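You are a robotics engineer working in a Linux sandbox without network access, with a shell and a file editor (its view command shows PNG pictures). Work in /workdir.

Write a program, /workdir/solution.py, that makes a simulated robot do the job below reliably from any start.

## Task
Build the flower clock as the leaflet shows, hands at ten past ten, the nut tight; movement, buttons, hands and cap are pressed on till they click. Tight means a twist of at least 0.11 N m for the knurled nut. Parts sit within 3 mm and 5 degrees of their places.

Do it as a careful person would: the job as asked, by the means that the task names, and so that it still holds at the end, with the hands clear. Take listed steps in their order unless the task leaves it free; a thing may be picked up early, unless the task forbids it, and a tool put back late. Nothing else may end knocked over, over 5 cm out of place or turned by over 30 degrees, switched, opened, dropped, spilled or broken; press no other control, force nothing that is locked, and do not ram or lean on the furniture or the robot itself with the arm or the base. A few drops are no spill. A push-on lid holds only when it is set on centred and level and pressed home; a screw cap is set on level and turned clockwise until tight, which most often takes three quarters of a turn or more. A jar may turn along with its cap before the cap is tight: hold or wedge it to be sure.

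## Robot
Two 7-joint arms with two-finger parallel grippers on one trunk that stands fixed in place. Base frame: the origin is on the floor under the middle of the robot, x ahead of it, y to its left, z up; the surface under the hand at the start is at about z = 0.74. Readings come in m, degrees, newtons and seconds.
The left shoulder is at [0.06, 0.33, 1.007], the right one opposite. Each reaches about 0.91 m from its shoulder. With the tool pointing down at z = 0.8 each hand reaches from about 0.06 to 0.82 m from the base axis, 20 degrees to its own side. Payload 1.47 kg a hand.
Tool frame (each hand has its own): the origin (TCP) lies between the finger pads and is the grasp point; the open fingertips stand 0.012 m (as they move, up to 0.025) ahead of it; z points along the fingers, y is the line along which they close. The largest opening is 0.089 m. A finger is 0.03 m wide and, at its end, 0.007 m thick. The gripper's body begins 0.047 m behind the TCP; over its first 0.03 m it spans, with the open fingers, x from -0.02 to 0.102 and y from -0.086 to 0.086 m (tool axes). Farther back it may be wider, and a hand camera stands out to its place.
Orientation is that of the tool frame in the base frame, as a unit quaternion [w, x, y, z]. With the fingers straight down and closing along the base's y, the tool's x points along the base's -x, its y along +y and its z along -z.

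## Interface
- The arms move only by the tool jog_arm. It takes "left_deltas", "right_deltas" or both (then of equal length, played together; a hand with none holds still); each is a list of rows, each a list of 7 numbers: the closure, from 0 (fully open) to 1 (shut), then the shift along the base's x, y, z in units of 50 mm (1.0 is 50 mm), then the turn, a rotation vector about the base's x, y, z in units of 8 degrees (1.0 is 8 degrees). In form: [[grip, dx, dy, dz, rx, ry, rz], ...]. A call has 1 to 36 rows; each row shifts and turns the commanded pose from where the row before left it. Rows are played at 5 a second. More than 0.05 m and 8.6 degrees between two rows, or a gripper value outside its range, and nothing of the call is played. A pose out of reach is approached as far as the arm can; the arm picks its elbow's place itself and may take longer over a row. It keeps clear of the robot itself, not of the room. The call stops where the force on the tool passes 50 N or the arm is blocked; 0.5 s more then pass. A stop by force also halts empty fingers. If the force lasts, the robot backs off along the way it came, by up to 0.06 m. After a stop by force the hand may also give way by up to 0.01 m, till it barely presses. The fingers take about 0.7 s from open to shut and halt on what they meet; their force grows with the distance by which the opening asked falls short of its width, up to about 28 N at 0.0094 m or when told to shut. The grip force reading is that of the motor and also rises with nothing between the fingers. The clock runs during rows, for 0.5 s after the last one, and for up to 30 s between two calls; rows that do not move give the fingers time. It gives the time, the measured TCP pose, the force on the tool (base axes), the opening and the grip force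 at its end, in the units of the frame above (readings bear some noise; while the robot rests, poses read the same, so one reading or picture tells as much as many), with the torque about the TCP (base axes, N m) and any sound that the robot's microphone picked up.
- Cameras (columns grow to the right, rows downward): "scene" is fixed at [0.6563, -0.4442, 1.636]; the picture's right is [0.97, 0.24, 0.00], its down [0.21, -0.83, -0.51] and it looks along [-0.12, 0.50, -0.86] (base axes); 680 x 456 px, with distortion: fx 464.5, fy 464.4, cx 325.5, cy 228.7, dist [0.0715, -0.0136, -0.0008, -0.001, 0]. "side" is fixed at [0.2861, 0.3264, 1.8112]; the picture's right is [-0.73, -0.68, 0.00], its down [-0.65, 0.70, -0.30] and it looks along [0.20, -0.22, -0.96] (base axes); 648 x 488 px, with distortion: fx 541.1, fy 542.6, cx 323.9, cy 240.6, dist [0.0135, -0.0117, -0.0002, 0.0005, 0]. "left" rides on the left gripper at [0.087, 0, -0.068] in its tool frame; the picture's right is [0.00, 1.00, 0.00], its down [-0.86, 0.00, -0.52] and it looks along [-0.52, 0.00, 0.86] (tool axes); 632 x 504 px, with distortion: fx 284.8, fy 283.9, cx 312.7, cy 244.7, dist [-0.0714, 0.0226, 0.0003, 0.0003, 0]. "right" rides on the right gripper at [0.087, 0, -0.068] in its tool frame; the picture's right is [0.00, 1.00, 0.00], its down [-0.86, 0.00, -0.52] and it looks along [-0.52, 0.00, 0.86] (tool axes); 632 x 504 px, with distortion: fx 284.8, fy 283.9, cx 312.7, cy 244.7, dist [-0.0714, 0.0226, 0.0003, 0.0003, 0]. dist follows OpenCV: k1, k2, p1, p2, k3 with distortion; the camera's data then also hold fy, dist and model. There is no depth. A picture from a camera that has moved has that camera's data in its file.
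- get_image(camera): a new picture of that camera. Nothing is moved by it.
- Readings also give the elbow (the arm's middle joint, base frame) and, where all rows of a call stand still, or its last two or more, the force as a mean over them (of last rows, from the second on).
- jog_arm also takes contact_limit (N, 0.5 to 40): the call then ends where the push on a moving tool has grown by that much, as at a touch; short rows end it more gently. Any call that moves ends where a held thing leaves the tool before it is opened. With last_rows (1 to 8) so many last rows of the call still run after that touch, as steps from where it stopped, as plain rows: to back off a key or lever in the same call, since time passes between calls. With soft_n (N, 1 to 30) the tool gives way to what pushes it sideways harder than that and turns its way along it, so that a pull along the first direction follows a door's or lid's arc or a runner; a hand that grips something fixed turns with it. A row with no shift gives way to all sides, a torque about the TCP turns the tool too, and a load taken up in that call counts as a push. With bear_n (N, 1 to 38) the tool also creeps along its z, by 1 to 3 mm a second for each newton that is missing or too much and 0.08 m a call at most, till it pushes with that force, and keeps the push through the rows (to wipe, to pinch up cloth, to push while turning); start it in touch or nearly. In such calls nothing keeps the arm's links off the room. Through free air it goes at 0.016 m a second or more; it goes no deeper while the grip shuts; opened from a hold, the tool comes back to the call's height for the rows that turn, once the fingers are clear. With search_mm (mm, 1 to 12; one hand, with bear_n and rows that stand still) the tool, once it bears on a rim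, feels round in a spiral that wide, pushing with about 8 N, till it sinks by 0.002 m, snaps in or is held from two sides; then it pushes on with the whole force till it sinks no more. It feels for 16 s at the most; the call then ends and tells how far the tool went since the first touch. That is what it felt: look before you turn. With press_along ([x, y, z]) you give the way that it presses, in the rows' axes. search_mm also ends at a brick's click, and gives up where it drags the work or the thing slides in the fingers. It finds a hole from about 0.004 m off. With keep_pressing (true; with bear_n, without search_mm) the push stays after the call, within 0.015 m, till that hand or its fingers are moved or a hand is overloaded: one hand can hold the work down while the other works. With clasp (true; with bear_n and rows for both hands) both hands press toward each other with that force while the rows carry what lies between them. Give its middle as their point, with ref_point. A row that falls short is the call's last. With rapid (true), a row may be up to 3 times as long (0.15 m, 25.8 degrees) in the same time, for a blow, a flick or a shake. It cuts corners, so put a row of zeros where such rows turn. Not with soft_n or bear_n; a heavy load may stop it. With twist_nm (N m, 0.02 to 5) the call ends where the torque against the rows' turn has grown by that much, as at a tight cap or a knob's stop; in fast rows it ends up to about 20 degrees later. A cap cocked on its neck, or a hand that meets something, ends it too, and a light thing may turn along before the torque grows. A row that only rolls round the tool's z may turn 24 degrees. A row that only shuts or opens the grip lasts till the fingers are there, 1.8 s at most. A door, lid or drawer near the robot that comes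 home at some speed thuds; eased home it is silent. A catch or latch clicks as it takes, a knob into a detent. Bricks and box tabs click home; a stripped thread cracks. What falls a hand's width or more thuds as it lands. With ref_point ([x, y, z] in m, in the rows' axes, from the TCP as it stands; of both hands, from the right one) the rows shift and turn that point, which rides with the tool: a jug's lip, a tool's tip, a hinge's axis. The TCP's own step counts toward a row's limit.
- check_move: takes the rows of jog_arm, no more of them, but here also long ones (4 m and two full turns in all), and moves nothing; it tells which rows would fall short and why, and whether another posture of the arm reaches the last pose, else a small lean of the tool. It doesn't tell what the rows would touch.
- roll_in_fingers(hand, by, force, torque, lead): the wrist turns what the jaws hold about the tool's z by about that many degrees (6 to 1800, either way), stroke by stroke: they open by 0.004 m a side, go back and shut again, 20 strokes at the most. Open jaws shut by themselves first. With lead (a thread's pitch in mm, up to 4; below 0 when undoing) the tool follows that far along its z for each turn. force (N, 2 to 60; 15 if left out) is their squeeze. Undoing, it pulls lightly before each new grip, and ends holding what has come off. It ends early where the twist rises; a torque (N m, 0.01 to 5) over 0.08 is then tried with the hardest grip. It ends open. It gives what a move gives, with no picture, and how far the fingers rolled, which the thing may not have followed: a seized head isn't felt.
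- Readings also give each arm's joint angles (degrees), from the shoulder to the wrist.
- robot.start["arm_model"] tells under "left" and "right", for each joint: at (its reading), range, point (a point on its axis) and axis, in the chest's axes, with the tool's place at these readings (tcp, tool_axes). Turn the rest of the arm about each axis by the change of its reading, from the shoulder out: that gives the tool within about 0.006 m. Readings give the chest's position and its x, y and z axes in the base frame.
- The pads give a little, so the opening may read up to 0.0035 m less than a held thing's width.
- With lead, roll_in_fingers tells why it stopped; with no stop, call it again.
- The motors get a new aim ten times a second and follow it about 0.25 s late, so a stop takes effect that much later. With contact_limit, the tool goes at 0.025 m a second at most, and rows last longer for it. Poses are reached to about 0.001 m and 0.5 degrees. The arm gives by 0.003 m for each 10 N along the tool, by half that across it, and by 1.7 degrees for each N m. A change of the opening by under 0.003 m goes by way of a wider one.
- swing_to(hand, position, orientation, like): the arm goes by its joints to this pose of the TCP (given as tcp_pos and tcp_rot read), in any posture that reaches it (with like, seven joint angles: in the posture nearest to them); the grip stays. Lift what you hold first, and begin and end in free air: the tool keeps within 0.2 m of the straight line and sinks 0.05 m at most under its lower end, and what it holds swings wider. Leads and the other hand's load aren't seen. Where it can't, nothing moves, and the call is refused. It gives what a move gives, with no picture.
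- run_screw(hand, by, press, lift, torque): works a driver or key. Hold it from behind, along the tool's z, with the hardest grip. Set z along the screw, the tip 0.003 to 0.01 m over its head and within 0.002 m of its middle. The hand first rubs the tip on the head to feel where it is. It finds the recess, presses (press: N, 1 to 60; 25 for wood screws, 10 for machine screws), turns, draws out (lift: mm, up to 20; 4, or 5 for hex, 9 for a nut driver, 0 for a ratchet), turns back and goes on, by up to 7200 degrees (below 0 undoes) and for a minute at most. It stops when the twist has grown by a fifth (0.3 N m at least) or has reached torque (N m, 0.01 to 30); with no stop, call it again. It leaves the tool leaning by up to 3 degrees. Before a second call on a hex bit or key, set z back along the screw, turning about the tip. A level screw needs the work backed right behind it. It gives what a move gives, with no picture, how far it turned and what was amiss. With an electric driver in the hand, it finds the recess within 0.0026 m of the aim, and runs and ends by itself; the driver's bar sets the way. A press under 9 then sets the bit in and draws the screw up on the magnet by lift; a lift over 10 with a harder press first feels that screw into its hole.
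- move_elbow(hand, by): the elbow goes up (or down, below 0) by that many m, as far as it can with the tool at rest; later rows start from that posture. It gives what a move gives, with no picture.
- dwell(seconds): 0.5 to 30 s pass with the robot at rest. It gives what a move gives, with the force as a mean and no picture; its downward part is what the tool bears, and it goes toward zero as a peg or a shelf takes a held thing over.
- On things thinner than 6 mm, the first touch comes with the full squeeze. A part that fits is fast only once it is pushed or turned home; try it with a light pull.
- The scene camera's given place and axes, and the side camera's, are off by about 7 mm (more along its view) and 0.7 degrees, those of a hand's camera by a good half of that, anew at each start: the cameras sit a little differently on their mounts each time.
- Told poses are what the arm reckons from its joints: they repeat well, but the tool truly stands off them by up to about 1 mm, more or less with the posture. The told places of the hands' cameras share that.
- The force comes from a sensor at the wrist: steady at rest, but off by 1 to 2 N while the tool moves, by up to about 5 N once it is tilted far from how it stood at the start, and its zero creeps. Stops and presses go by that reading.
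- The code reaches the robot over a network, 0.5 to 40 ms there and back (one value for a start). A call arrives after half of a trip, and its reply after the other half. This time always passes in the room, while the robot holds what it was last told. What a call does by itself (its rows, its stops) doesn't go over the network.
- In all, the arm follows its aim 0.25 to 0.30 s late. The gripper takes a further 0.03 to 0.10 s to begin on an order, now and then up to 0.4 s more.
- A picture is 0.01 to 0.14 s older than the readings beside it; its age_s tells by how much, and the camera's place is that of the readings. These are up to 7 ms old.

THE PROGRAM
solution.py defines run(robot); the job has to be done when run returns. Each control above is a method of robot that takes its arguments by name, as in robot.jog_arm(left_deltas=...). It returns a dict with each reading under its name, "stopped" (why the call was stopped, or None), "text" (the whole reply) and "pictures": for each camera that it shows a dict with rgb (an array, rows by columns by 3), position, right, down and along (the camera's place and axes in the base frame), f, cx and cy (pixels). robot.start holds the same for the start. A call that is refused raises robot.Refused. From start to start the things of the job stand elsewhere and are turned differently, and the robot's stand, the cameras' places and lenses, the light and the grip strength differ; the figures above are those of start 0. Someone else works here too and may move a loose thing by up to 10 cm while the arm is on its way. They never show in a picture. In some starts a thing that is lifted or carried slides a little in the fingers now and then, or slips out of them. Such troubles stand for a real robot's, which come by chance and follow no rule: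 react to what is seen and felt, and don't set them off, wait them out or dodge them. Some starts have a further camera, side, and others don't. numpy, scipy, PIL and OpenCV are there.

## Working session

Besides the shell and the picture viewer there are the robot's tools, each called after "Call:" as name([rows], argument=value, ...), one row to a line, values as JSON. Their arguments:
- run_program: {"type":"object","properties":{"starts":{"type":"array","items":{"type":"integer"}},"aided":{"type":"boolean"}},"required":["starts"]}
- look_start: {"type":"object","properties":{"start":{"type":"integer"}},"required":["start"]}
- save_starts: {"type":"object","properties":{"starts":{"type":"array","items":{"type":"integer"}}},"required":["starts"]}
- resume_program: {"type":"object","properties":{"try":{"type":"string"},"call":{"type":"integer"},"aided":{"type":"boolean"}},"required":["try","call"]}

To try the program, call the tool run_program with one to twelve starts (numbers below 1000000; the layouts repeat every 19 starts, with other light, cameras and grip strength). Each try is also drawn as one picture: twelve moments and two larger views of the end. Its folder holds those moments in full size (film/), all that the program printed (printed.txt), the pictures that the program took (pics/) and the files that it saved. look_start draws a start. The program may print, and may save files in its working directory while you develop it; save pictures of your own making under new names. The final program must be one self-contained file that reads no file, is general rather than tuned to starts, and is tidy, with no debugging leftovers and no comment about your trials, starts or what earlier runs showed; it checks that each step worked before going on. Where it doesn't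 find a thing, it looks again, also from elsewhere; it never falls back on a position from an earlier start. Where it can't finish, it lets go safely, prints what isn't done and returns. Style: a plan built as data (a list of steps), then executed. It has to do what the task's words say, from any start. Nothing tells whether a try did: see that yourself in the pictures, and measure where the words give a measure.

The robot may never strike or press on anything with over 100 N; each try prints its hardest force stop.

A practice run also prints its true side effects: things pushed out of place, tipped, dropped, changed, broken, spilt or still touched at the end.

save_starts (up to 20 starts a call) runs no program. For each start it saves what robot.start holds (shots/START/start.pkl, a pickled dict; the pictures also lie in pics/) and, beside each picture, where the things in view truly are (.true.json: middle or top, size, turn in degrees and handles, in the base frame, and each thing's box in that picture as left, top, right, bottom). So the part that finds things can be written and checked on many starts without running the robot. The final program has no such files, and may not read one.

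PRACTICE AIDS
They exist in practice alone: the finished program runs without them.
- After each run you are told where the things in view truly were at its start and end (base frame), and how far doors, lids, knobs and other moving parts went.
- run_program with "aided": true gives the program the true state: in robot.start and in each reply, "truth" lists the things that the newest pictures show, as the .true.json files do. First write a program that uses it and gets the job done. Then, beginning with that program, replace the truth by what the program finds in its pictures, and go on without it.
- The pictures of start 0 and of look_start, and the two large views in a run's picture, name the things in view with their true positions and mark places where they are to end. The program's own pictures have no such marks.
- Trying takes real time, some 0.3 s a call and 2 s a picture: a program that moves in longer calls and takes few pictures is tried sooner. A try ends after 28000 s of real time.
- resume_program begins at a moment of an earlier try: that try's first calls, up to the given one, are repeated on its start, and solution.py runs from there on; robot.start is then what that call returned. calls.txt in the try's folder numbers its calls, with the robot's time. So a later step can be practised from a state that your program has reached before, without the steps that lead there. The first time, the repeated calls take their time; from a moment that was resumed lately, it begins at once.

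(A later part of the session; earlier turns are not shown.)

```bash
cd /workdir; sed -n 1,260p src/h_builder.py
```

```text
# ---------------------------------------------------------------- doing the steps

SURVEY = [(0.42, 0.38), (0.68, 0.36), (0.40, -0.30), (0.66, -0.28), (0.64, 0.0), (0.40, 0.05)]
WIGGLES = np.array([1.2, 1.6, 2.2, 3.0]) * MM
TIGHT, WRIST_RANGE = 0.17, 150


def cheapest(options, trouble):
    """The option whose cost, its first entry, is least."""
    best = min(options, key=lambda option: option[0], default=[np.inf])
    if best[0] == np.inf:
        raise Trouble(trouble)
    return best


class Builder:
    """Carries out steps, one arm at a time, while the other waits at the side."""

    def __init__(self, robot, plan):
        self.left, self.right = Arm(robot, "left"), Arm(robot, "right")
        self.arm = self.left
        self.scene = Scene()
        self.loose = [step.kind for step in plan]
        self.base, self.fitted = CASE, []
        self.bad_grasps = []

    # ------------------------------------------------------------ getting about

    def use(self, arm):
        if arm is not self.arm:
            self.arm.swing_home()
            self.arm = arm

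    def lifted(self, tool):
        """A pose, raised if need be till the fingers and their load clear all that stands on the board."""
        load = self.arm.load
        points = np.vstack([finger_points(30 * MM, 0)] + ([load.pose(solid) for solid in load.kind.body] if load else []))
        mat = self.scene.mat_height if self.scene.board else NOMINAL_MAT_HEIGHT
        return tool.shifted(UP * max(mat + TRAVEL_HEIGHT - tool(points)[:, 2].min(), 0))

    def drawn_back(self, tool):
        """A pose, drawn back if need be to where the tool can turn without brushing the leaflet."""
        board = self.scene.board
        return tool.shifted(-board.R[:, 0] * max(board.inverse()(tool.p)[0] - 0.08, 0)) if board else tool

    def go(self, goal):
        """Brings the tool over a goal, at the travelling height or above; a posture gone askew is set right first."""
        arm, end = self.arm, self.lifted(goal)
        for again in (False, True):
            start = self.lifted(arm.pose)
            near = flat(end.p - start.p) < 60 * MM and np.linalg.norm(turn_of(end.R @ start.R.T)) < 20
            if again or arm.askew and not near:
                arm.travel([start], [self.drawn_back(start)])
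                arm.swing_home(np.clip(arm.roll_at(end), -150, 150))
                start, near = arm.pose, False
            way_out, way_in = ([], []) if near else ([self.drawn_back(start)], [self.drawn_back(end)])
            if arm.travel([start, *way_out], [*way_in, end]):
                return
        raise Trouble("the arm fell short")

    def look_from(self, arm, tool):
        self.use(arm)
        arm.opening = arm.opening if arm.load else OPEN
        self.go(tool)
        return arm.look()

    # ------------------------------------------------------------ finding things

    def survey(self):
        """Looks over the table, finds where the cameras truly sit, and enters all that is seen."""
        scene, seen = self.scene, []
        for arm in (self.left, self.right):
            arm.swing_home(-145)
        for roll in (-145, -60, 60):
            for x, y in SURVEY:
                arm = self.left if y > 0.2 else self.right
                seen.append((arm, self.look_from(arm, arm.upright_at((x, y, 1.0), roll))))
            if scene.locate_board([view for _, view in seen]):
                break
        else:
            raise Trouble("the work board was not found")
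        for _, view in seen:
            scene.note(scene.detect(view, [DIAL, CASE]))
        mat_height = np.mean([self.calibrate(self.right, self.find(CASE)),
                              self.calibrate(self.left, self.find(DIAL)) - DIAL_STAND.p[2]])
        views = [HandView(view.picture, view.width, arm.correction) for arm, view in seen]
        scene.locate_board(views, mat_height, 0.1 * MM)
        scene.clock = self.find(CASE)
        scene.forget(scene.clock)
        for view in views:
            scene.note(scene.detect(view, [MOVEMENT]))
        for view in views:
            scene.note(scene.detect(view, self.small_kinds()))

    def calibrate(self, arm, thing):
        """Finds a camera's correction from a close picture of a large level thing; returns the thing's height."""
        kind = thing.kind
        for roll in (-135, -90, -45):
            view = self.look_from(arm, arm.upright_at(thing.pose.p + UP * (kind.height + 95 * MM), roll))
            pose = roughly(view, kind.shape, [thing.pose.shifted(UP * dz * MM) for dz in (-6, -2, 2, 6)], 25)[0]
            fit = Fit([view], kind.shape, pose, [5 * MM] * 3 + [1, 1, 2], reaches=(8, 6, 4, 3, 2, 1.5))
            if fit.support > 0.7:
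                in_camera = view.camera.inverse() * fit.pose
                arm.correction = camera_correction(view, fit.pose)
                if arm.correction:
                    thing.pose, thing.scale = (view.told * arm.correction * in_camera).levelled(), np.inf
                    return thing.pose.p[2]
            else:
                self.scene.forget(thing)
                thing = self.find(kind, thing.pose.p)
        raise Trouble(f"the {arm.hand} camera could not be calibrated")

    def small_kinds(self):
        return [kind for kind in dict.fromkeys(self.loose) if kind.radius < 20 * MM]

    def lookouts(self, near):
        """Arms and poses that between them show the whole work area, those nearest to a point first."""
        board = self.scene.board
        places = [board((x, y, 0.2)) for y in (-0.45, -0.3, -0.15, 0, 0.15, 0.3, 0.42) for x in (-0.16, 0.03, 0.15)]
        for place in sorted(places, key=lambda place: flat(place - near)):
            arm = self.arm if self.arm.load else self.left if place[1] > 0.08 else self.right
            tool = arm.upright_at(place, -120)
            if board.inverse()(place)[0] > 0.1:
                tool = Pose(place - 20 * MM * board.R[:, 0], pointing_down(180, 25))
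            if arm.strain(tool) < np.inf:
                yield arm, tool

    def find(self, kind, near=None):
        """The best-seen loose thing of a kind; if none is known, it is searched for."""
        lookouts = self.lookouts(self.arm.pose.p if near is None else near)
        while not self.scene.known(kind):
            lookout = next(lookouts, None)
            if lookout is None:
                raise Trouble(f"no {kind.name} was found")
            view = self.look_from(*lookout)
            kinds = self.small_kinds() if kind.radius < 20 * MM else [kind]
            self.scene.note(self.scene.detect(view, kinds, tumbled=BUTTONS + [kind]))
        return self.scene.known(kind)[0]

    def inspect(self, thing):
        """A thing as it lies now, seen from close by, or None; one that is tipped is seen from two places."""
        view = self.arm.look()
        thing = self.scene.review(view, self.small_kinds(), thing)
        if thing and thing.kind.round and 15 < thing.pose.tilt < 165:
            self.go(self.arm.pose.shifted((-30 * MM, 50 * MM * self.arm.side, 10 * MM)))
            views = [self.arm.look(), view]
            pose = thing.turned_over().pose if thing.pose.R[:, 2] @ (view.camera.p - thing.middle) < 0 else thing.pose
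            thing.pose = fit_freely(views, thing.kind, pose, [], (6, 4, 3, 2, 1.5)).pose
        if thing and thing.kind.round and thing.upright:
            thing.pose = thing.pose.levelled()
        return thing

    def load_solids(self, view):
        load = self.arm.load
        return [view.tool(load.pose(solid)) for solid in load.kind.body] if load else []

    def see_clock(self, view, behind=()):
        """Renews the clock's pose from a picture; tells whether it is about where it was."""
        clock, behind = self.scene.clock, [*behind, *self.load_solids(view)]
        guess = roughly(view, clock.kind.shape, [clock.pose.levelled()], 14, behind)[0]
        fit = Fit([view], clock.kind.shape, guess, [3 * MM, 3 * MM, 1.5 * MM, 0.15, 0.15, 4], behind=behind,
                  reaches=(8, 5, 3, 2, 1.5))
        if fit.support > 0.55 and fit.count > 60:
            clock.pose = fit.pose
        return clock.pose is fit.pose

    def find_clock(self):
        """Looks at the clock from above, and for it elsewhere if it is gone; returns the picture that shows it."""
        clock = self.scene.clock
        for arm, tool in self.lookouts(clock.pose.p):
            view = self.look_from(arm, tool)
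            view.hidden |= view.mask(self.load_solids(view), 3)
            for thing in self.scene.detect(view, [self.base]):
                clock.pose = thing.pose
                if self.see_clock(view):
                    return view
        raise Trouble("the clock was not found")

    def see_load(self, view):
        """Renews the held part's pose. A small shift is taken to lie across the fingers, a large one to be a slide."""
        load, bare, axes = self.arm.load, view.unmasked(), view.tool.R
        kind, expected = load.kind, view.tool * load.pose
        tilt_doubt, yaw_doubt = (0.3, 0.01) if kind.round else (1.5, 1.5)
        guess = roughly(bare, kind.shape, [expected], 4)[0]
        fit = Fit([bare], kind.shape, guess, [2 * MM, 1 * MM, 0.4 * MM, 0.3, tilt_doubt, yaw_doubt], axes)
        guesses = [expected.nudged(np.r_[0, 0, 0, axes[:, 1] * tilt]) for tilt in ((0,) if kind.round else (0, -8, 8, -16, 16))]
        guess = roughly(bare, kind.shape, guesses, 20, normal=np.cross(axes[:, 1], UP))[0]
        slid = Fit([bare], kind.shape, guess, [0.6 * MM, 1 * MM, 2 * MM, 0.3, 3 * tilt_doubt, yaw_doubt], axes)
        points = np.vstack(kind.body)
        if np.abs(view.project(slid.pose(points)) - view.project(expected(points))).mean(0).max() > 3.5:
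            fit = slid if slid.support > max(fit.support - 0.05, 0.55) else fit
        if fit.support > 0.4:
            load.pose = view.tool.inverse() * fit.pose
        if np.linalg.norm(turn_of((view.tool * load.pose).R @ expected.R.T)) > 12:
            raise Trouble(f"the {kind.name} does not sit right in the fingers")

    # ------------------------------------------------------------ taking and leaving things

    def plan_grasp(self, thing, seat):
        def surcharge(grasp):
            like = [bad for bad in self.bad_grasps if bad.arm is grasp.arm and flat(bad.tool.p - grasp.tool.p) < 25 * MM
                    and np.linalg.norm(turn_of(bad.tool.R @ grasp.tool.R.T)) < 25]
            return 3 * (grasp.arm is not self.arm) + 6 * len(like)
        for tight in (False, True):
            planner = Planner(self.scene, thing, tight)
            grasp = planner.best_grasp((self.left, self.right), thing, seat, surcharge)
            if grasp:
                return planner, grasp
        self.scene.forget(thing)
        raise Trouble(f"the {thing.kind.name} cannot be reached")

    def take(self, step):
        """Ends with the step's part in a hand that can fit it; an awkward one is first brought to a free spot."""
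        last_seen = None
        for _ in range(12):
            thing = self.find(step.kind, last_seen)
            last_seen = thing.pose.p
            planner, grasp = self.plan_grasp(thing, step.seat)
            self.use(grasp.arm)
            if step.kind is DIAL:
                self.look_ahead(step, grasp)
            self.arm.opening = min(grasp.load.grip.width + 2 * grasp.play, OPEN)
            self.bad_grasps.append(grasp)
            self.go(cheapest(planner.viewpoints(self.arm, thing, grasp), "the part cannot be seen")[1])
            thing = self.inspect(thing)
            if thing is None:
                continue
            self.bad_grasps.pop()
            grasp = self.plan_grasp(thing, step.seat)[1]
            if grasp.arm is self.arm:
                self.grasp(thing, grasp)
                if grasp.load.grip is step.kind.grip:
                    return
                self.set_down()
        raise Trouble(f"the {step.kind.name} could not be taken")

    def look_ahead(self, step, grasp):
        """Renews the clock's pose for a part so large that it will hide the clock."""
        if not self.see_clock(self.look_from(grasp.arm, self.fitting(step, grasp.arm, grasp.load)[0])):
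            raise Trouble("the clock is not where it was")

    def grasp(self, thing, grasp):
        arm, load, grip = self.arm, grasp.load, grasp.load.grip
        self.bad_grasps.append(grasp)
        arm.opening = min(grip.width + 2 * grasp.play, OPEN)
        self.go(grasp.tool)
        arm.move(grasp.tool.shifted(UP * 14 * MM))
        lift = grip.clearance + tip_reach(grip.width) - tip_reach(arm.opening)
        by_touch = grasp.on_ground and grip.clearance < 1.5 * MM
        if arm.feel(grasp.tool.p - arm.pose.p - UP * (lift + 2.5 * MM) * by_touch):
            if arm.pose.p[2] + lift - grasp.tool.p[2] > 3.5 * MM:
                raise Trouble(f"the fingers met something over the {thing.kind.name}")
            arm.shift(UP * lift)
        elif by_touch:
            arm.move(grasp.tool)
        arm.close_on(load)
        arm.sounds.clear()
        self.bad_grasps.pop()
```

```bash
cd /workdir; sed -n 260,500p src/h_builder.py
```

```text
        self.bad_grasps.pop()
        self.scene.forget(thing)

    def release(self):
        arm = self.arm
        arm.open_to(arm.load.grip.width + 7 * MM)

    def set_down(self):
        """Leaves the held part at a free spot."""
        arm, load = self.arm, self.arm.load
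        options = Planner(self.scene).set_downs(arm, load)
        tool = cheapest(((cost + abs(arm.spin_to(tool)) / 50, tool) for cost, tool in options), "no place is free")[1]
        self.go(tool)
        arm.move(tool.shifted(UP * 20 * MM))
        arm.feel(-UP * 26 * MM, step=3 * MM)
        thing = Thing(load.kind, arm.pose * load.pose, score=2.0)
        thing.pose = thing.pose.levelled() if thing.pose.tilt < 45 else thing.pose
        self.release()
        self.scene.things.append(thing)

    # ------------------------------------------------------------ fitting them

    def gap(self, target):
        """How high the held part is over its place on the clock."""
        return (self.arm.pose * self.arm.load.pose).p[2] - (self.scene.clock.pose * target).p[2]

    def line_up(self, target, within):
        """Moves the held part, at its height, till the camera shows it nearly over its place; returns the shift
        that is still to be made."""
        arm, kind = self.arm, self.arm.load.kind
        for last in (False, False, True):
            view = arm.look()
            self.see_load(view)
            if kind is not DIAL and not self.see_clock(view):
                raise Trouble("the clock is not where it was")
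            place, held = self.scene.clock.pose * target, arm.pose * arm.load.pose
            shift, rotation = (place.p - held.p) * (1, 1, 0), turn_of(place.R @ held.R.T)
            rotation *= np.linalg.norm(rotation) > (2 if kind.round else 0.8 if kind.radius > 20 * MM else 1.3)
            if last or flat(shift) < within and not rotation.any():
                return shift
            arm.move(held.nudged(np.r_[shift, rotation]) * arm.load.pose.inverse())

    def fitting(self, step, arm, load):
        """The pose in which an arm best puts its load on, and the load's place on the clock then."""
        def effort(tool):
            return abs(arm.roll_at(tool) * arm.side - 120) / 15 if step.kind is NUT else abs(arm.spin_to(tool)) / 50
        options = Planner(self.scene).fittings(arm, load, step.seat)
        return cheapest(((cost + effort(tool), tool, target) for cost, tool, target in options),
                        f"the place of the {step.name} cannot be reached")[1:]

    def bring(self, step):
        """Brings the held part to just over the start of its close fit; returns its place on the clock."""
        arm = self.arm
        tool, target = self.fitting(step, arm, arm.load)
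        self.go(tool)
        aside = self.line_up(target, 6 * MM)
        if arm.feel(-UP * (self.gap(target) - step.entry - 2.5 * MM), step=5 * MM, aside=aside):
            arm.shift(UP * 3 * MM)
        return target

    def lower(self, step, target):
        """Lowers the held part till it rests on its seat, feeling round for the way if it rests too high."""
        arm = self.arm
        tips = arm.pose(finger_points(arm.width, 0))[:, 2].min()
        rest = step.rest + max((arm.pose * arm.load.pose).p[2] - tips, 0)

        def settles(aside=None):
            if not arm.clicked and not arm.feel(-UP * (self.gap(target) - rest + 5 * MM), step.touch, aside=aside):
                raise Trouble(f"nothing was felt under the {step.name}")
            return arm.clicked or self.gap(target) < rest + max(2 * MM, (step.entry - rest) / 2)

        for radius in WIGGLES:
            if settles(self.line_up(target, 1.2 * MM)):
                return
            arm.wiggle(radius, min(step.touch, 3))
            if settles():
                return
            if arm.caught():
                break
        raise Trouble(f"the {step.name} would not go on")

    def lay(self, step, target):
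        """Nothing is to be done: the part rests on its seat."""

    def press(self, step, target):
        """Presses the part home, harder and harder till it clicks; a click that went unheard is felt by a pull."""
        arm = self.arm
        for share in (0.5, 1.0, 1.5):
            if not arm.clicked:
                arm.feel(arm.downward * (2 * GIVE * share * step.force + 2 * MM), share * step.force)
        if not (arm.clicked or arm.caught()):
            raise Trouble(f"the {step.name} did not click")

    def screw(self, step, target):
        """Runs the nut down stroke by stroke, leaning on it so that the case cannot turn along, and tightens it."""
        arm = self.arm
        for _ in range(16):
            arm.shift(arm.downward * GIVE * step.force)
            stroke = arm.rows(rotation=-UP * (WRIST_RANGE + arm.side * arm.roll), turn_step=20)
            tight = arm.play(stroke, twist_nm=0.06) and self.tighten(step)
            arm.ease()
            if tight:
                return
            self.regrip(target)
        raise Trouble("the nut did not come tight")

    def tighten(self, step):
        """Turns in small steps till the twist is enough; gives up if the wrist's range ends or the twist fades."""
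        arm, twists = self.arm, []
        while arm.side * arm.roll > -WRIST_RANGE - 10 and len(twists) < 24:
            slipping = len(twists) > 3 and 0.07 < twists[-1] < twists[-4] + 0.02
            wanted = 2.5 * step.force if slipping else 1.5 * step.force
            arm.shift(arm.downward * GIVE * max(wanted - (arm.push - arm.free_push), 0))
            arm.play(arm.rows(rotation=-UP * 5, turn_step=3) + arm.rows() * 4)
            twists.append(arm.twist - arm.free_twist)
            if twists[-1] > TIGHT and np.mean(twists[-2:]) > 0.8 * TIGHT:
                return True
            if len(twists) > 4 and max(twists[-4:]) < 0.05:
                break
        return False

    def regrip(self, target):
        """Lets the nut go, winds the wrist back, and grips the nut again on its axis."""
        arm, grip = self.arm, self.arm.load.grip
        arm.open_to(grip.width + 10 * MM)
        arm.play(arm.rows(rotation=UP * (WRIST_RANGE - arm.side * arm.roll), turn_step=23) + arm.rows() * 2)
        nut = self.scene.clock.pose * target
        if not self.see_clock(arm.look(), [nut(solid * (1, 1, 1.6)) for solid in NUT.body]):
            raise Trouble("the clock is not where it was")
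        nut = self.scene.clock.pose * target
        tool = Pose(nut.p + UP * (grip.clearance + tip_reach(grip.width)), pointing_down(tool_yaw(arm.pose)))
        arm.move(tool)
        arm.close_on(Load(NUT, grip, tool.inverse() * nut))

    # ------------------------------------------------------------ checking

    def seen_at(self, view, step, height):
        """The step's part as a picture shows it at about a height over its seat."""
        clock, kind = self.scene.clock, step.kind
        place = (clock.pose * step.seat).shifted(UP * height)
        behind = [solid for solid in clock.body if solid[:, 2].max() > place.p[2] + kind.height + 1 * MM]
        spread = [0.5 * MM, 0.5 * MM, 2 * MM, 0.01, 0.01, 0.01 if kind.round else 4]
        reaches = (8, 5, 3, 2, 1.5) if kind.radius > 20 * MM else (4, 3, 2, 1.5)
        return judge(view, kind, Fit([view], kind.shape, place, spread, behind=behind, reaches=reaches), behind)

    def on_seat(self, step, heights=(0,)):
        """The step's part, if it is seen on its seat or at one of the heights over it."""
        arm, clock = self.arm, self.scene.clock
        for turned in (0, 70, 70):
            place = clock.pose * step.seat
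            spin = -turned * arm.side * np.sign(arm.roll)
            self.go(Pose(place.p if turned else arm.pose.p, turn(UP * spin) @ arm.pose.R))
            view = arm.look()
            if step.kind is DIAL or self.see_clock(view, [place(solid) for solid in step.kind.body]):
                seen = max((self.seen_at(view, step, height) for height in heights), key=lambda thing: thing.score)
                if seen.score > FOUND and flat(seen.pose.p - (clock.pose * step.seat).p) < 2.5 * MM:
                    return seen
        return None

    def confirm(self, step, seen):
        """Whether the step's part, as seen, is in its place; if so, it is taken for a part of the clock."""
        miss = seen and (self.scene.clock.pose * step.seat).inverse() * seen.pose
        if not seen or abs(miss.p[2]) > 2.2 * MM or abs(miss.yaw) > 3.5:
            return False
        self.add_to_clock(step.kind, seen.pose)
        return True

    def add_to_clock(self, kind, pose):
        clock = self.scene.clock
        if kind is DIAL:
            below = pose.inverse() * clock.pose
            self.fitted = [(CASE, below)] + [(part, below * seat) for part, seat in self.fitted]
            self.base, clock.pose = DIAL, pose
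        else:
            self.fitted.append((kind, clock.pose.inverse() * pose))
        clock.kind = assembly(self.base, self.fitted)
        self.loose.remove(kind)

    def let_go(self):
        """Leaves what the hand holds at a free spot, or where it is if it is fast there, and raises the hand."""
        arm = self.arm
        if arm.load and not arm.caught():
            self.set_down()
        arm.open_to(min(arm.width + 8 * MM, OPEN))
        self.go(arm.pose)

    def take_in_place(self, step, thing):
        """Grips the step's part where it was left, on or over its seat."""
        planner = Planner(self.scene)
        options = planner.grasps(self.arm, thing, step.kind.grip)
        grasp = cheapest(options, f"the {step.name} cannot be reached")[1]
        self.grasp(thing, grasp)

    def over_seat(self, step):
        """An arm and a pose from which it sees the step's seat."""
        place = self.scene.clock.pose * step.seat
        options = [(arm.strain(tool) + 3 * (arm is not self.arm), arm, tool)
                   for arm in (self.left, self.right) for lean in (0, 24)
                   for tool in [Pose(place.p, pointing_down(azimuth(place.p - arm.shoulder) + 180, lean))]]
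        return cheapest(options, f"the place of the {step.name} cannot be reached")[1:]

    def carry_out(self, step):
        """Does one step, in several attempts if need be; tells whether it is done."""
        fast = step.fasten is Builder.lay
        for attempt in range(6):
            try:
                seen = None
                if attempt:
                    self.let_go()
                    self.find_clock()
                    self.look_from(*self.over_seat(step))
                    seen = self.on_seat(step, np.arange(0, 21, 4) * MM)
                    if fast and self.confirm(step, seen):
                        return True
                fast, target = step.fasten is Builder.lay, step.seat
                if seen:
                    self.take_in_place(step, seen)
                else:
                    self.take(step)
                    target = self.bring(step)
                self.lower(step, target)
                step.fasten(self, step, target)
                fast = True
                self.release()
                if self.confirm(step, self.on_seat(step)):
                    return True
                print(f"{step.name}: it is not seen in its place")
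            except (Trouble, self.arm.robot.Refused) as trouble:
                print(f"{step.name}: {trouble}")
        return False

    def withdraw(self):
        """Empties the hand and takes it clear of the work."""
        for _ in range(3):
            try:
                self.let_go()
                return self.arm.swing_home()
            except (Trouble, self.arm.robot.Refused) as trouble:
                print(trouble)
```

```bash
cd /workdir; cat src/b_view.py src/c_parts.py
```

```text
# ---------------------------------------------------------------- pictures

MAT_RGB = np.array([85.0, 115.0, 99.0])
COLOURS = {  # ranges of hue, saturation and value, in a picture scaled so that the mat has MAT_RGB
    "mat": (138, 168, 0.16, 0.5, 0.1, 9), "dark": (0, 360, 0, 0.16, 0, 0.44), "red": (-10, 11, 0.4, 1, 0.25, 9),
    "wood": (22, 34, 0.3, 0.65, 0.2, 9), "brass": (35, 52, 0.42, 1, 0.15, 9), "yellow": (39, 66, 0.28, 1, 0.2, 9),
    "purple": (252, 295, 0.13, 1, 0.15, 9), "pink": (322, 358, 0.12, 0.4, 0.35, 9), "blue": (192, 230, 0.15, 1, 0.2, 9),
    "brown": (6, 23, 0.14, 0.45, 0.15, 0.65), "green": (100, 136, 0.16, 0.6, 0.15, 0.7),
    "cream": (20, 80, 0.055, 0.25, 0.45, 9), "glare": (0, 360, 0, 0.4, 0.9, 9), "white": (0, 360, 0, 0.17, 0.55, 9),
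    "pansy": (-70, 33, 0.18, 0.55, 0.2, 9), "slate": (195, 320, 0.04, 0.25, 0.25, 9), "rose": (300, 348, 0.2, 1, 0.2, 9),
    "umber": (-40, 70, 0, 0.38, 0, 0.33),
}


class View:
    """One picture with the pose of its camera, and a mask of what is hidden in it."""

    def __init__(self, picture, correction=Pose()):
        self.rgb = np.ascontiguousarray(picture["rgb"])
        u, _, vt = np.linalg.svd(np.array([picture["right"], picture["down"], picture["along"]]).T)
        self.told = Pose(picture["position"], u @ vt)
        self.camera = self.told * correction
        self.focal = np.array([picture["f"], picture.get("fy", picture["f"])])
        self.centre = np.array([picture["cx"], picture["cy"]])
        self.distortion = np.array(picture.get("dist", np.zeros(5)), float)
        self.smooth = cv2.GaussianBlur(self.rgb.astype(np.float32), (0, 0), 0.7)
        self.hidden = np.zeros(self.rgb.shape[:2], np.uint8)
        self.colour_masks = {}

    @cached_property
    def hsv(self):
        hue, saturation, value = cv2.split(cv2.cvtColor(self.smooth[::4, ::4] / 255, cv2.COLOR_RGB2HSV))
        mat = self.smooth[::4, ::4][(abs(hue - 147) < 33) & (saturation > 0.17) & (value > 0.15)]
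        gain = MAT_RGB / np.median(mat, axis=0) if len(mat) > 150 else 1.0
        return cv2.cvtColor((self.smooth * gain / 255).astype(np.float32), cv2.COLOR_RGB2HSV)

    @cached_property
    def gradient(self):
        shade = np.log(self.smooth + 25)
        return np.dstack([cv2.Sobel(shade, cv2.CV_32F, dx, 1 - dx) / 8 for dx in (1, 0)])

    def coloured(self, names):
        """A mask of the pixels that have one of the colours, given as words."""
        if names not in self.colour_masks:
            mask = np.zeros_like(self.hidden)
            for name in names.split():
                low, high = np.array(COLOURS[name][::2], float), np.array(COLOURS[name][1::2], float)
                mask |= cv2.inRange(self.hsv, low, high) | cv2.inRange(self.hsv, low + (360, 0, 0), high + (360, 0, 0))
            self.colour_masks[names] = mask & 1
        return self.colour_masks[names]

    def scale(self, point):
        """Pixels per metre at a point."""
        return self.focal[0] / max((point - self.camera.p) @ self.camera.R[:, 2], 0.02)

    def project(self, points):
        """Pixels of points; those behind the camera or far to its side land outside the picture."""
        q = (np.asarray(points, float) - self.camera.p) @ self.camera.R
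        depth = np.maximum(q[..., 2], 1e-3)
        x, y = q[..., 0] / depth, q[..., 1] / depth
        k1, k2, p1, p2, k3 = self.distortion
        r = np.minimum(x * x + y * y, 3.0)
        bent = [x * k + 2 * p1 * x * y + p2 * (r + 2 * x * x), y * k + p1 * (r + 2 * y * y) + 2 * p2 * x * y]
        return np.clip(np.stack(bent, -1), -20, 20) * self.focal + self.centre

    def on_plane(self, pixel, point, normal=UP):
        """Where a pixel's ray meets the plane through a point."""
        plain = (np.array(pixel, float).reshape(1, 1, 2) - self.centre) / self.focal
        ray = self.camera.R @ np.append(cv2.undistortPoints(plain, np.eye(3), self.distortion), 1.0)
        return self.camera.p + ray * ((point - self.camera.p) @ normal) / (ray @ normal)

    def shows(self, pixels, hidden=None):
        """Which of the pixels lie inside the picture and are not hidden."""
        hidden = self.hidden if hidden is None else hidden
        column, row = np.moveaxis(np.round(pixels).astype(int), -1, 0)
        inside = (column > 3) & (row > 3) & (column < hidden.shape[1] - 4) & (row < hidden.shape[0] - 4)
        return inside & (hidden[row * inside, column * inside] == 0)

    def cover(self, mask, solid, margin):
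        """Marks in mask what a convex solid hides, widened by margin pixels."""
        hull = cv2.convexHull(np.round(self.project(solid) * 8).astype(np.int32))
        cv2.fillConvexPoly(mask, hull, 1, shift=3)
        cv2.polylines(mask, [hull], True, 1, 2 * margin + 1, shift=3)

    def mask(self, solids, margin=0):
        mask = np.zeros_like(self.hidden)
        for solid in solids:
            self.cover(mask, solid, margin)
        return mask

    def outline(self, solids, behind=()):
        """Points on the outlines of convex solids (listed from front to back) that are not hidden
        behind other solids, their pixels, and the outward normals there."""
        hidden = self.hidden | self.mask(behind, 2)
        found = [(np.zeros((0, 3)), np.zeros((0, 2)), np.zeros((0, 2)))]
        for solid in solids:
            q = (solid - self.camera.p) @ self.camera.R
            if q[:, 2].min() < 0.02:
                continue
            plain = (q[:, :2] / q[:, 2:] * self.focal).astype(np.float32)
            a = cv2.convexHull(plain, returnPoints=False).ravel()
            b = np.roll(a, -1)
            lengths = np.maximum(np.linalg.norm(plain[b] - plain[a], axis=1), 1e-6)
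            ends = np.cumsum(lengths)
            count = int(np.clip(ends[-1] / 2, 8, 300))
            along = (np.arange(count) + 0.5) * ends[-1] / count
            k = np.minimum(np.searchsorted(ends, along), len(a) - 1)
            side = solid[b[k]] - solid[a[k]]
            points = solid[b[k]] - side * ((ends[k] - along) / lengths[k])[:, None]
            pixels = self.project(points)
            tangents = self.project(points + 0.01 * side) - pixels
            normals = tangents[:, ::-1] * [1, -1] / np.maximum(np.linalg.norm(tangents, axis=1), 1e-9)[:, None]
            seen = self.shows(pixels, hidden)
            found.append((points[seen], pixels[seen], normals[seen]))
            self.cover(hidden, solid, 1)
        return [np.vstack(column) for column in zip(*found)]

    def edges(self, pixels, normals, reach):
        """Along each normal: the distance to the likeliest edge, its contrast, and whether it gets brighter."""
        t = np.arange(-reach - 1.5, reach + 1.6, 0.5)
        profile = sample(self.smooth, pixels[:, None] + normals[:, None] * t[:, None], cv2.INTER_CUBIC)
        change = profile[:, 2:] - profile[:, :-2]
        slope, t = np.linalg.norm(change, axis=2), t[1:-1]
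        peak = (slope[:, 1:-1] >= slope[:, :-2]) & (slope[:, 1:-1] >= slope[:, 2:])
        merit = peak * np.sqrt(slope[:, 1:-1]) * np.exp(-(t[1:-1] / reach) ** 2)
        i, k = np.arange(len(pixels)), merit.argmax(1) + 1
        before, top, after = slope[i, k - 1], slope[i, k], slope[i, k + 1]
        distance = t[k] + np.clip(0.25 * (before - after) / np.minimum(before - 2 * top + after, -1e-6), -0.5, 0.5)
        return distance, top * (merit.max(1) > 0), np.sign(change[i, k].sum(1))

    def best_shift(self, pixels, normals, radius):
        """The shift of an outline, up to radius pixels, that lays most of it on edges; and how much (0 to 1)."""
        every = slice(None, None, 1 + len(pixels) // 160)
        pixels, normals = pixels[every], normals[every].astype(np.float32)
        steps = np.arange(-radius, radius + 1)
        shifts = np.stack(np.meshgrid(steps, steps), -1).reshape(-1, 2)
        moved = np.clip(np.round(pixels).astype(int) + shifts[:, None], 0, np.array(self.hidden.shape[::-1]) - 1)
        g = self.gradient[moved[..., 1], moved[..., 0]]
        across = np.linalg.norm(g[..., :3] * normals[:, :1] + g[..., 3:] * normals[:, 1:], axis=2)
        along = np.linalg.norm(g[..., :3] * normals[:, 1:] - g[..., 3:] * normals[:, :1], axis=2)
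        excess = np.maximum(across - 1.5 * along, 0)
        score = (excess / (excess + 0.06)).mean(1)
        best = np.argmax(score * (1 - 0.1 * (shifts ** 2).sum(1) / max(radius, 1) ** 2))
        return shifts[best], float(score[best])


def sample(image, pixels, how=cv2.INTER_LINEAR):
    pixels = np.asarray(pixels, np.float32)
    return cv2.remap(image, pixels[..., 0], pixels[..., 1], how, borderMode=cv2.BORDER_REPLICATE)


class Fit:
    """The pose at which a shape's outlines lie on the edges of the views, near a guess.

    spread gives the guess's doubt: three lengths and three angles along the given axes.
    support is the share of the visible outline that found an edge, count its number of points.
    """

    def __init__(self, views, shape, guess, spread, axes=np.eye(3), behind=(), reaches=(4, 3, 2, 2, 1.5)):
        scale = np.zeros((7, 7))
        scale[:3, :3], scale[3:6, 3:6], scale[6, 6] = axes * spread[:3], axes * spread[3:], 0.3
        state = np.zeros(7)
        self.pose, self.support, self.count, self.bloom = guess, 0.0, 0, 0.0
        for reach in reaches:
            rows, misses, weights = self.measure(views, [self.pose(solid) for solid in shape], behind, reach)
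            if len(misses) < 8:
                self.support = 0.0
                return
            slope = rows @ scale
            misses = misses + slope[:, :6] @ state[:6]
            for _ in range(5):
                w = weights / (1 + ((misses - slope @ state) / (0.25 * reach)) ** 2) / 0.6 ** 2
                normal = slope.T @ (slope * w[:, None]) + np.eye(7)
                state = np.linalg.solve(normal, slope.T @ (w * misses))
            self.pose = guess.nudged((scale @ state)[:6])
            self.support = float(np.mean((np.abs(misses - slope @ state) < 0.8) & (weights > 0.2)))
            self.count, self.bloom = len(misses), state[6] * scale[6, 6]

    def measure(self, views, solids, behind, reach):
        """For each outline point: how a shift, a turn and the bloom of bright areas move it across
        the outline, how far the edge lies from it, and how much that edge counts."""
        rows, misses, weights = [np.zeros((0, 7))], [np.zeros(0)], [np.zeros(0)]
        for view in views:
            points, pixels, normals = view.outline(solids, behind)
            if len(points) == 0:
                continue
            distance, contrast, brighter = view.edges(pixels, normals, reach)
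            shift = np.stack([((view.project(points + 1e-5 * e) - pixels) * normals).sum(1) / 1e-5
                              for e in np.eye(3)], 1)
            rows.append(np.c_[shift, np.radians(np.cross(points - self.pose.p, shift)), -brighter])
            misses.append(distance)
            weights.append(np.clip((contrast - 2) / 12, 0, 1))
        return np.vstack(rows), np.concatenate(misses), np.concatenate(weights)


def roughly(view, shape, guesses, radius, behind=(), normal=UP):
    """Of the guesses, each shifted across normal by up to radius pixels, the one that lies best on edges."""
    best, best_score = guesses[0], 0.0
    for guess in guesses:
        points, pixels, normals = view.outline([guess(solid) for solid in shape], behind)
        if len(points) < 8:
            continue
        shift, score = view.best_shift(pixels, normals, radius)
        if score > best_score:
            middle = points.mean(0)
            moved = view.on_plane(view.project(middle) + shift, middle, normal)
            best, best_score = guess.shifted(moved - middle), score
    return best, best_score


# ---------------------------------------------------------------- the parts

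@dataclass(eq=False)
class Grip:
    """A way to hold a part."""
    width: float
    sites: list                 # (point between the pads, the tool's yaw), in the part's frame
    bite: float                 # how far the fingertips should reach past that point ...
    least_bite: float           # ... and how far they must
    clearance: float            # between the fingertips and what lies under them
    floor: float = None         # a height on the part that they must also clear
    leans: tuple = (0,)
    offsets: tuple = (0,)       # of that point along the tool's x, in mm
    gentle: bool = False
    play: float = 6 * MM        # between each open finger and the part


@dataclass(eq=False)
class Kind:
    """What a part looks like and how it is held. Its origin is the middle of its underside;
    the dial's lies in its face."""
    name: str
    shape: list                 # convex solids and printed patches whose outlines show, from front to back
    body: list                  # convex solids that fill it
    paint: list                 # (points on its top, the colours they have)
    mark: str                   # the colour by which it is first spotted ...
    mark_size: float            # ... the length of that spot ...
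    mark_at: tuple              # ... and its place on the part
    radius: float
    height: float
    grip: Grip = None           # for fitting it
    carry: Grip = None          # for bringing it to a better place
    round: bool = False
    tumbles: bool = False       # it may lie on its side or its back


def on_dial(hour, radius, z=0.0):
    """A point at an hour mark, in the dial's frame (x toward twelve, z up from the face)."""
    return heading(-30.0 * hour) * radius + UP * z


def ring(radius, z, x=0.0):
    return circle(radius * MM, z * MM, (x * MM, 0), 16)


def all_round(z):
    return [(UP * z, yaw) for yaw in range(0, 360, 15)]


def lengthwise(z):
    return [(UP * z, 180), (UP * z, 0)]


LEANS, OFFSETS = (0, 12, 24, 36, 48, -12, -22), (0, 5, -5, 9, -9)
BRASSY = "brass yellow glare"


def round_part(name, profile, hole, paint, mark, tips):
    """A turned part, gripped with the fingertips tips mm above its underside."""
    radius, height = max(r for r, _ in profile) * MM, profile[-1][1] * MM
    body, thick = [lathe(profile, count=36)], height > 5 * MM
    grip = Grip(2 * radius, all_round(height / 2), height / 2 - tips * MM, -1 * MM if thick else 0.2 * MM,
                2.5 * MM if thick else 0.3 * MM, 0.0 if thick else None, LEANS[:3] if thick else (0,), OFFSETS, not thick)
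    carry = replace(grip, clearance=min(grip.clearance, 0.8 * MM), floor=None, leans=LEANS)
    return Kind(name, ([lathe([(hole, height / MM)], count=24)] if hole else []) + body, body,
                [(ring(r, height / MM), colours) for r, colours in paint], mark, 2 * radius, (0, 0, 0.8 * height),
                radius, height, grip, carry, round=True, tumbles=thick)


def button(colour, flower_radius, flower):
    kind = round_part(colour + " button", [(11.9, 0), (11.9, 9.2), (11.6, 9.9), (10.9, 10.2)], 0,
                      [(10.4, colour + " glare"), (flower_radius, flower)], colour, 3)
    kind.shape.insert(0, lathe([(11.6, 9.9)], count=36))
    return kind


def clock_hand(name, colour, hole, blade):
    length, hub = blade[-1][0], lathe([(7.05, 0), (7.05, 4.8)], count=32)
    outline = np.array([(x, side * y, 2.5) for x, y in blade for side in (1, -1)]) * MM
    paint = [(box(np.linspace(0.3, 0.7, 6) * length, (-2, 2), (2.5,)), colour), (ring(4.8, 4.8), colour + " dark")]
    grip = Grip(14.1 * MM, lengthwise(2.4 * MM), 4 * MM, 0.0, 0.8 * MM, 0.0, offsets=OFFSETS[:3])
    return Kind(name, [lathe([(hole, 4.8)], count=16), hub[32:], outline, hub], [hub, outline], paint, colour,
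                length * MM, (0.38 * length * MM, 0, 3 * MM), 7.05 * MM, 4.8 * MM, grip, replace(grip, leans=LEANS))


PEG_CIRCLE = 72 * MM
PEGS = [lathe([(3, 0), (3, 2.8), (2.1, 3.7)], on_dial(hour, PEG_CIRCLE), 16) for hour in range(12)]
DIAL_PRINT = [np.array([(56, 0, 0), (38, 8, 0), (38, -8, 0)]) * MM] + [
    Pose.level((0, 0, 0), 30 * hour)(box((47, 55), (-0.8, 0.8), (0,))) for hour in range(1, 12)]
DIAL_DISC = lathe([(95, 0), (95, -6.6)], count=144)
BY_TWO_PEGS = Grip(78 * MM, [(on_dial(hour, 62.35 * MM, 2 * MM), -30 * hour) for hour in range(12)],
                   4 * MM, 0.0, 0.0, 0.0, offsets=(8,), play=3.5 * MM)
DIAL = Kind("dial", PEGS + DIAL_PRINT + [lathe([(4.15, 0)], count=24), DIAL_DISC],
            PEGS + [DIAL_DISC, lathe([(10, -13.5), (10, -6.6)], count=12)],
            [(ring(89, 0), "cream white glare"), (ring(2.5, 0, 44), "red")], "red", 18 * MM, (44 * MM, 0, 0),
            95 * MM, 0.0, BY_TWO_PEGS, replace(BY_TWO_PEGS))

FRAME = box((-33.85, 33.85), (-33.85, 33.85), (13.4,))
CASE_RIM = [lathe([(70.1, 25)], count=16), lathe([(78, 0), (78, 25)], count=144)]
HANGER = [lathe([(6, 1.8)], (0.1102, 0), 24), lathe([(10.95, 1.8)], (0.1102, 0), 36), box((78, 99), (-6.7, 6.7), (1.8,))]
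CASE = Kind("case", [box((28.65, 33.85), (-9, 9), (13.4,)), box((-28.65, 28.65), (-28.65, 28.65), (13.4,)), FRAME,
                     box((66, 76.5), (-12.9, 12.9), (25,))] + CASE_RIM + HANGER,
            [lathe([(78, 8)], count=24), FRAME] + HANGER + [
                Pose.level((0, 0, 0), yaw)(box((69, 78), (-15, 15), (0, 25))) for yaw in np.arange(0, 360, 22.5)],
            [(ring(74, 25), "wood"), (ring(8.5, 1.8, 110.2), BRASSY)], "wood", 156 * MM, (0, 0, 15 * MM), 78 * MM, 25 * MM)

SHAFT = [lathe([(r, low), (r, high)], count=16)
         for r, low, high in [(1, 44.5, 49.3), (1.6, 39, 44.5), (2.3, 30, 39), (4, 14.1, 29.3)]]
HOUSING = [box((28, 40), (-8, 8), (0, 11.5)), box((-28, 28), (-28, 28), (0, 14.1))]
MOVEMENT = Kind("movement", SHAFT + [HOUSING[1][1::2]] + HOUSING, SHAFT + HOUSING,
                [(ring(21, 14.1), "dark umber slate white"), (ring(3, 11.5, 35), "red")], "red", 18 * MM, (34 * MM, 0, 9 * MM),
                28 * MM, 14.1 * MM, Grip(56 * MM, lengthwise(10.5 * MM), 3.5 * MM, 2 * MM, 2 * MM, offsets=OFFSETS[:3]),
                Grip(8 * MM, all_round(23 * MM), 5 * MM, 0.0, 2 * MM, 14.1 * MM, LEANS, OFFSETS))

RUBBER_WASHER = round_part("rubber washer", [(13, 0), (13, 1.8)], 4.33, [(8, "dark umber")], "dark umber", -2)
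BRASS_WASHER = round_part("brass washer", [(11, 0), (11, 1.6)], 4.33, [(7.5, BRASSY)], "brass yellow", -2)
NUT = round_part("nut", [(12.37, 0), (12.37, 8)], 4.05, [(6.5, BRASSY)], "brass yellow", 2.5)
NUT.grip = replace(NUT.grip, leans=(0,), offsets=(0,))
CAP = round_part("cap", [(6.3, 0), (6.3, 8), (5.85, 9.15), (4.8, 9.6)], 0, [(3, BRASSY)], "brass yellow", 3)
BUTTONS = [button("purple", 1.6, "cream yellow brass wood"), button("yellow", 5, "pansy"),
           button("pink", 2.5, "slate"), button("blue", 4.5, "rose")]
HOUR_HAND = clock_hand("hour hand", "brown", 2.49, [(7, 2.95), (16, 6.95), (25.9, 5.6), (40.1, 0)])
MINUTE_HAND = clock_hand("minute hand", "green", 1.86, [(7, 2.6), (22.9, 5.46), (36.7, 4.36), (56.2, 0)])

# The work board; its origin is the middle of the mat, x points to the rail.
BOARD_THICKNESS = 9 * MM
MAT = box((-160, 160), (-420, 420), (0,))
RAIL = box((151, 159), (-420, 420), (0, 22))
DIAL_STAND = Pose((0, 0.3, 30.5 * MM))
FIXTURES = [RAIL, lathe([(52, 0), (52, 17)], DIAL_STAND.p)] + [
    box((x - 16, x + 16), (140, 150), (0, 8)) for x in (-120, -60)] + [
    box((40, 135), (y - 4, y + 4), (0, 8)) for y in (-275, -310)]
WORK_AREA = np.array([(-0.29, -0.58), (0.40, 0.50)])
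# The leaflet is a tent card; its origin is the middle of its front edge.
LEAFLET = np.array([(x, y, z) for x, z in [(0, 0), (165, 270), (330, 0)] for y in (-215, 215)]) * MM
```

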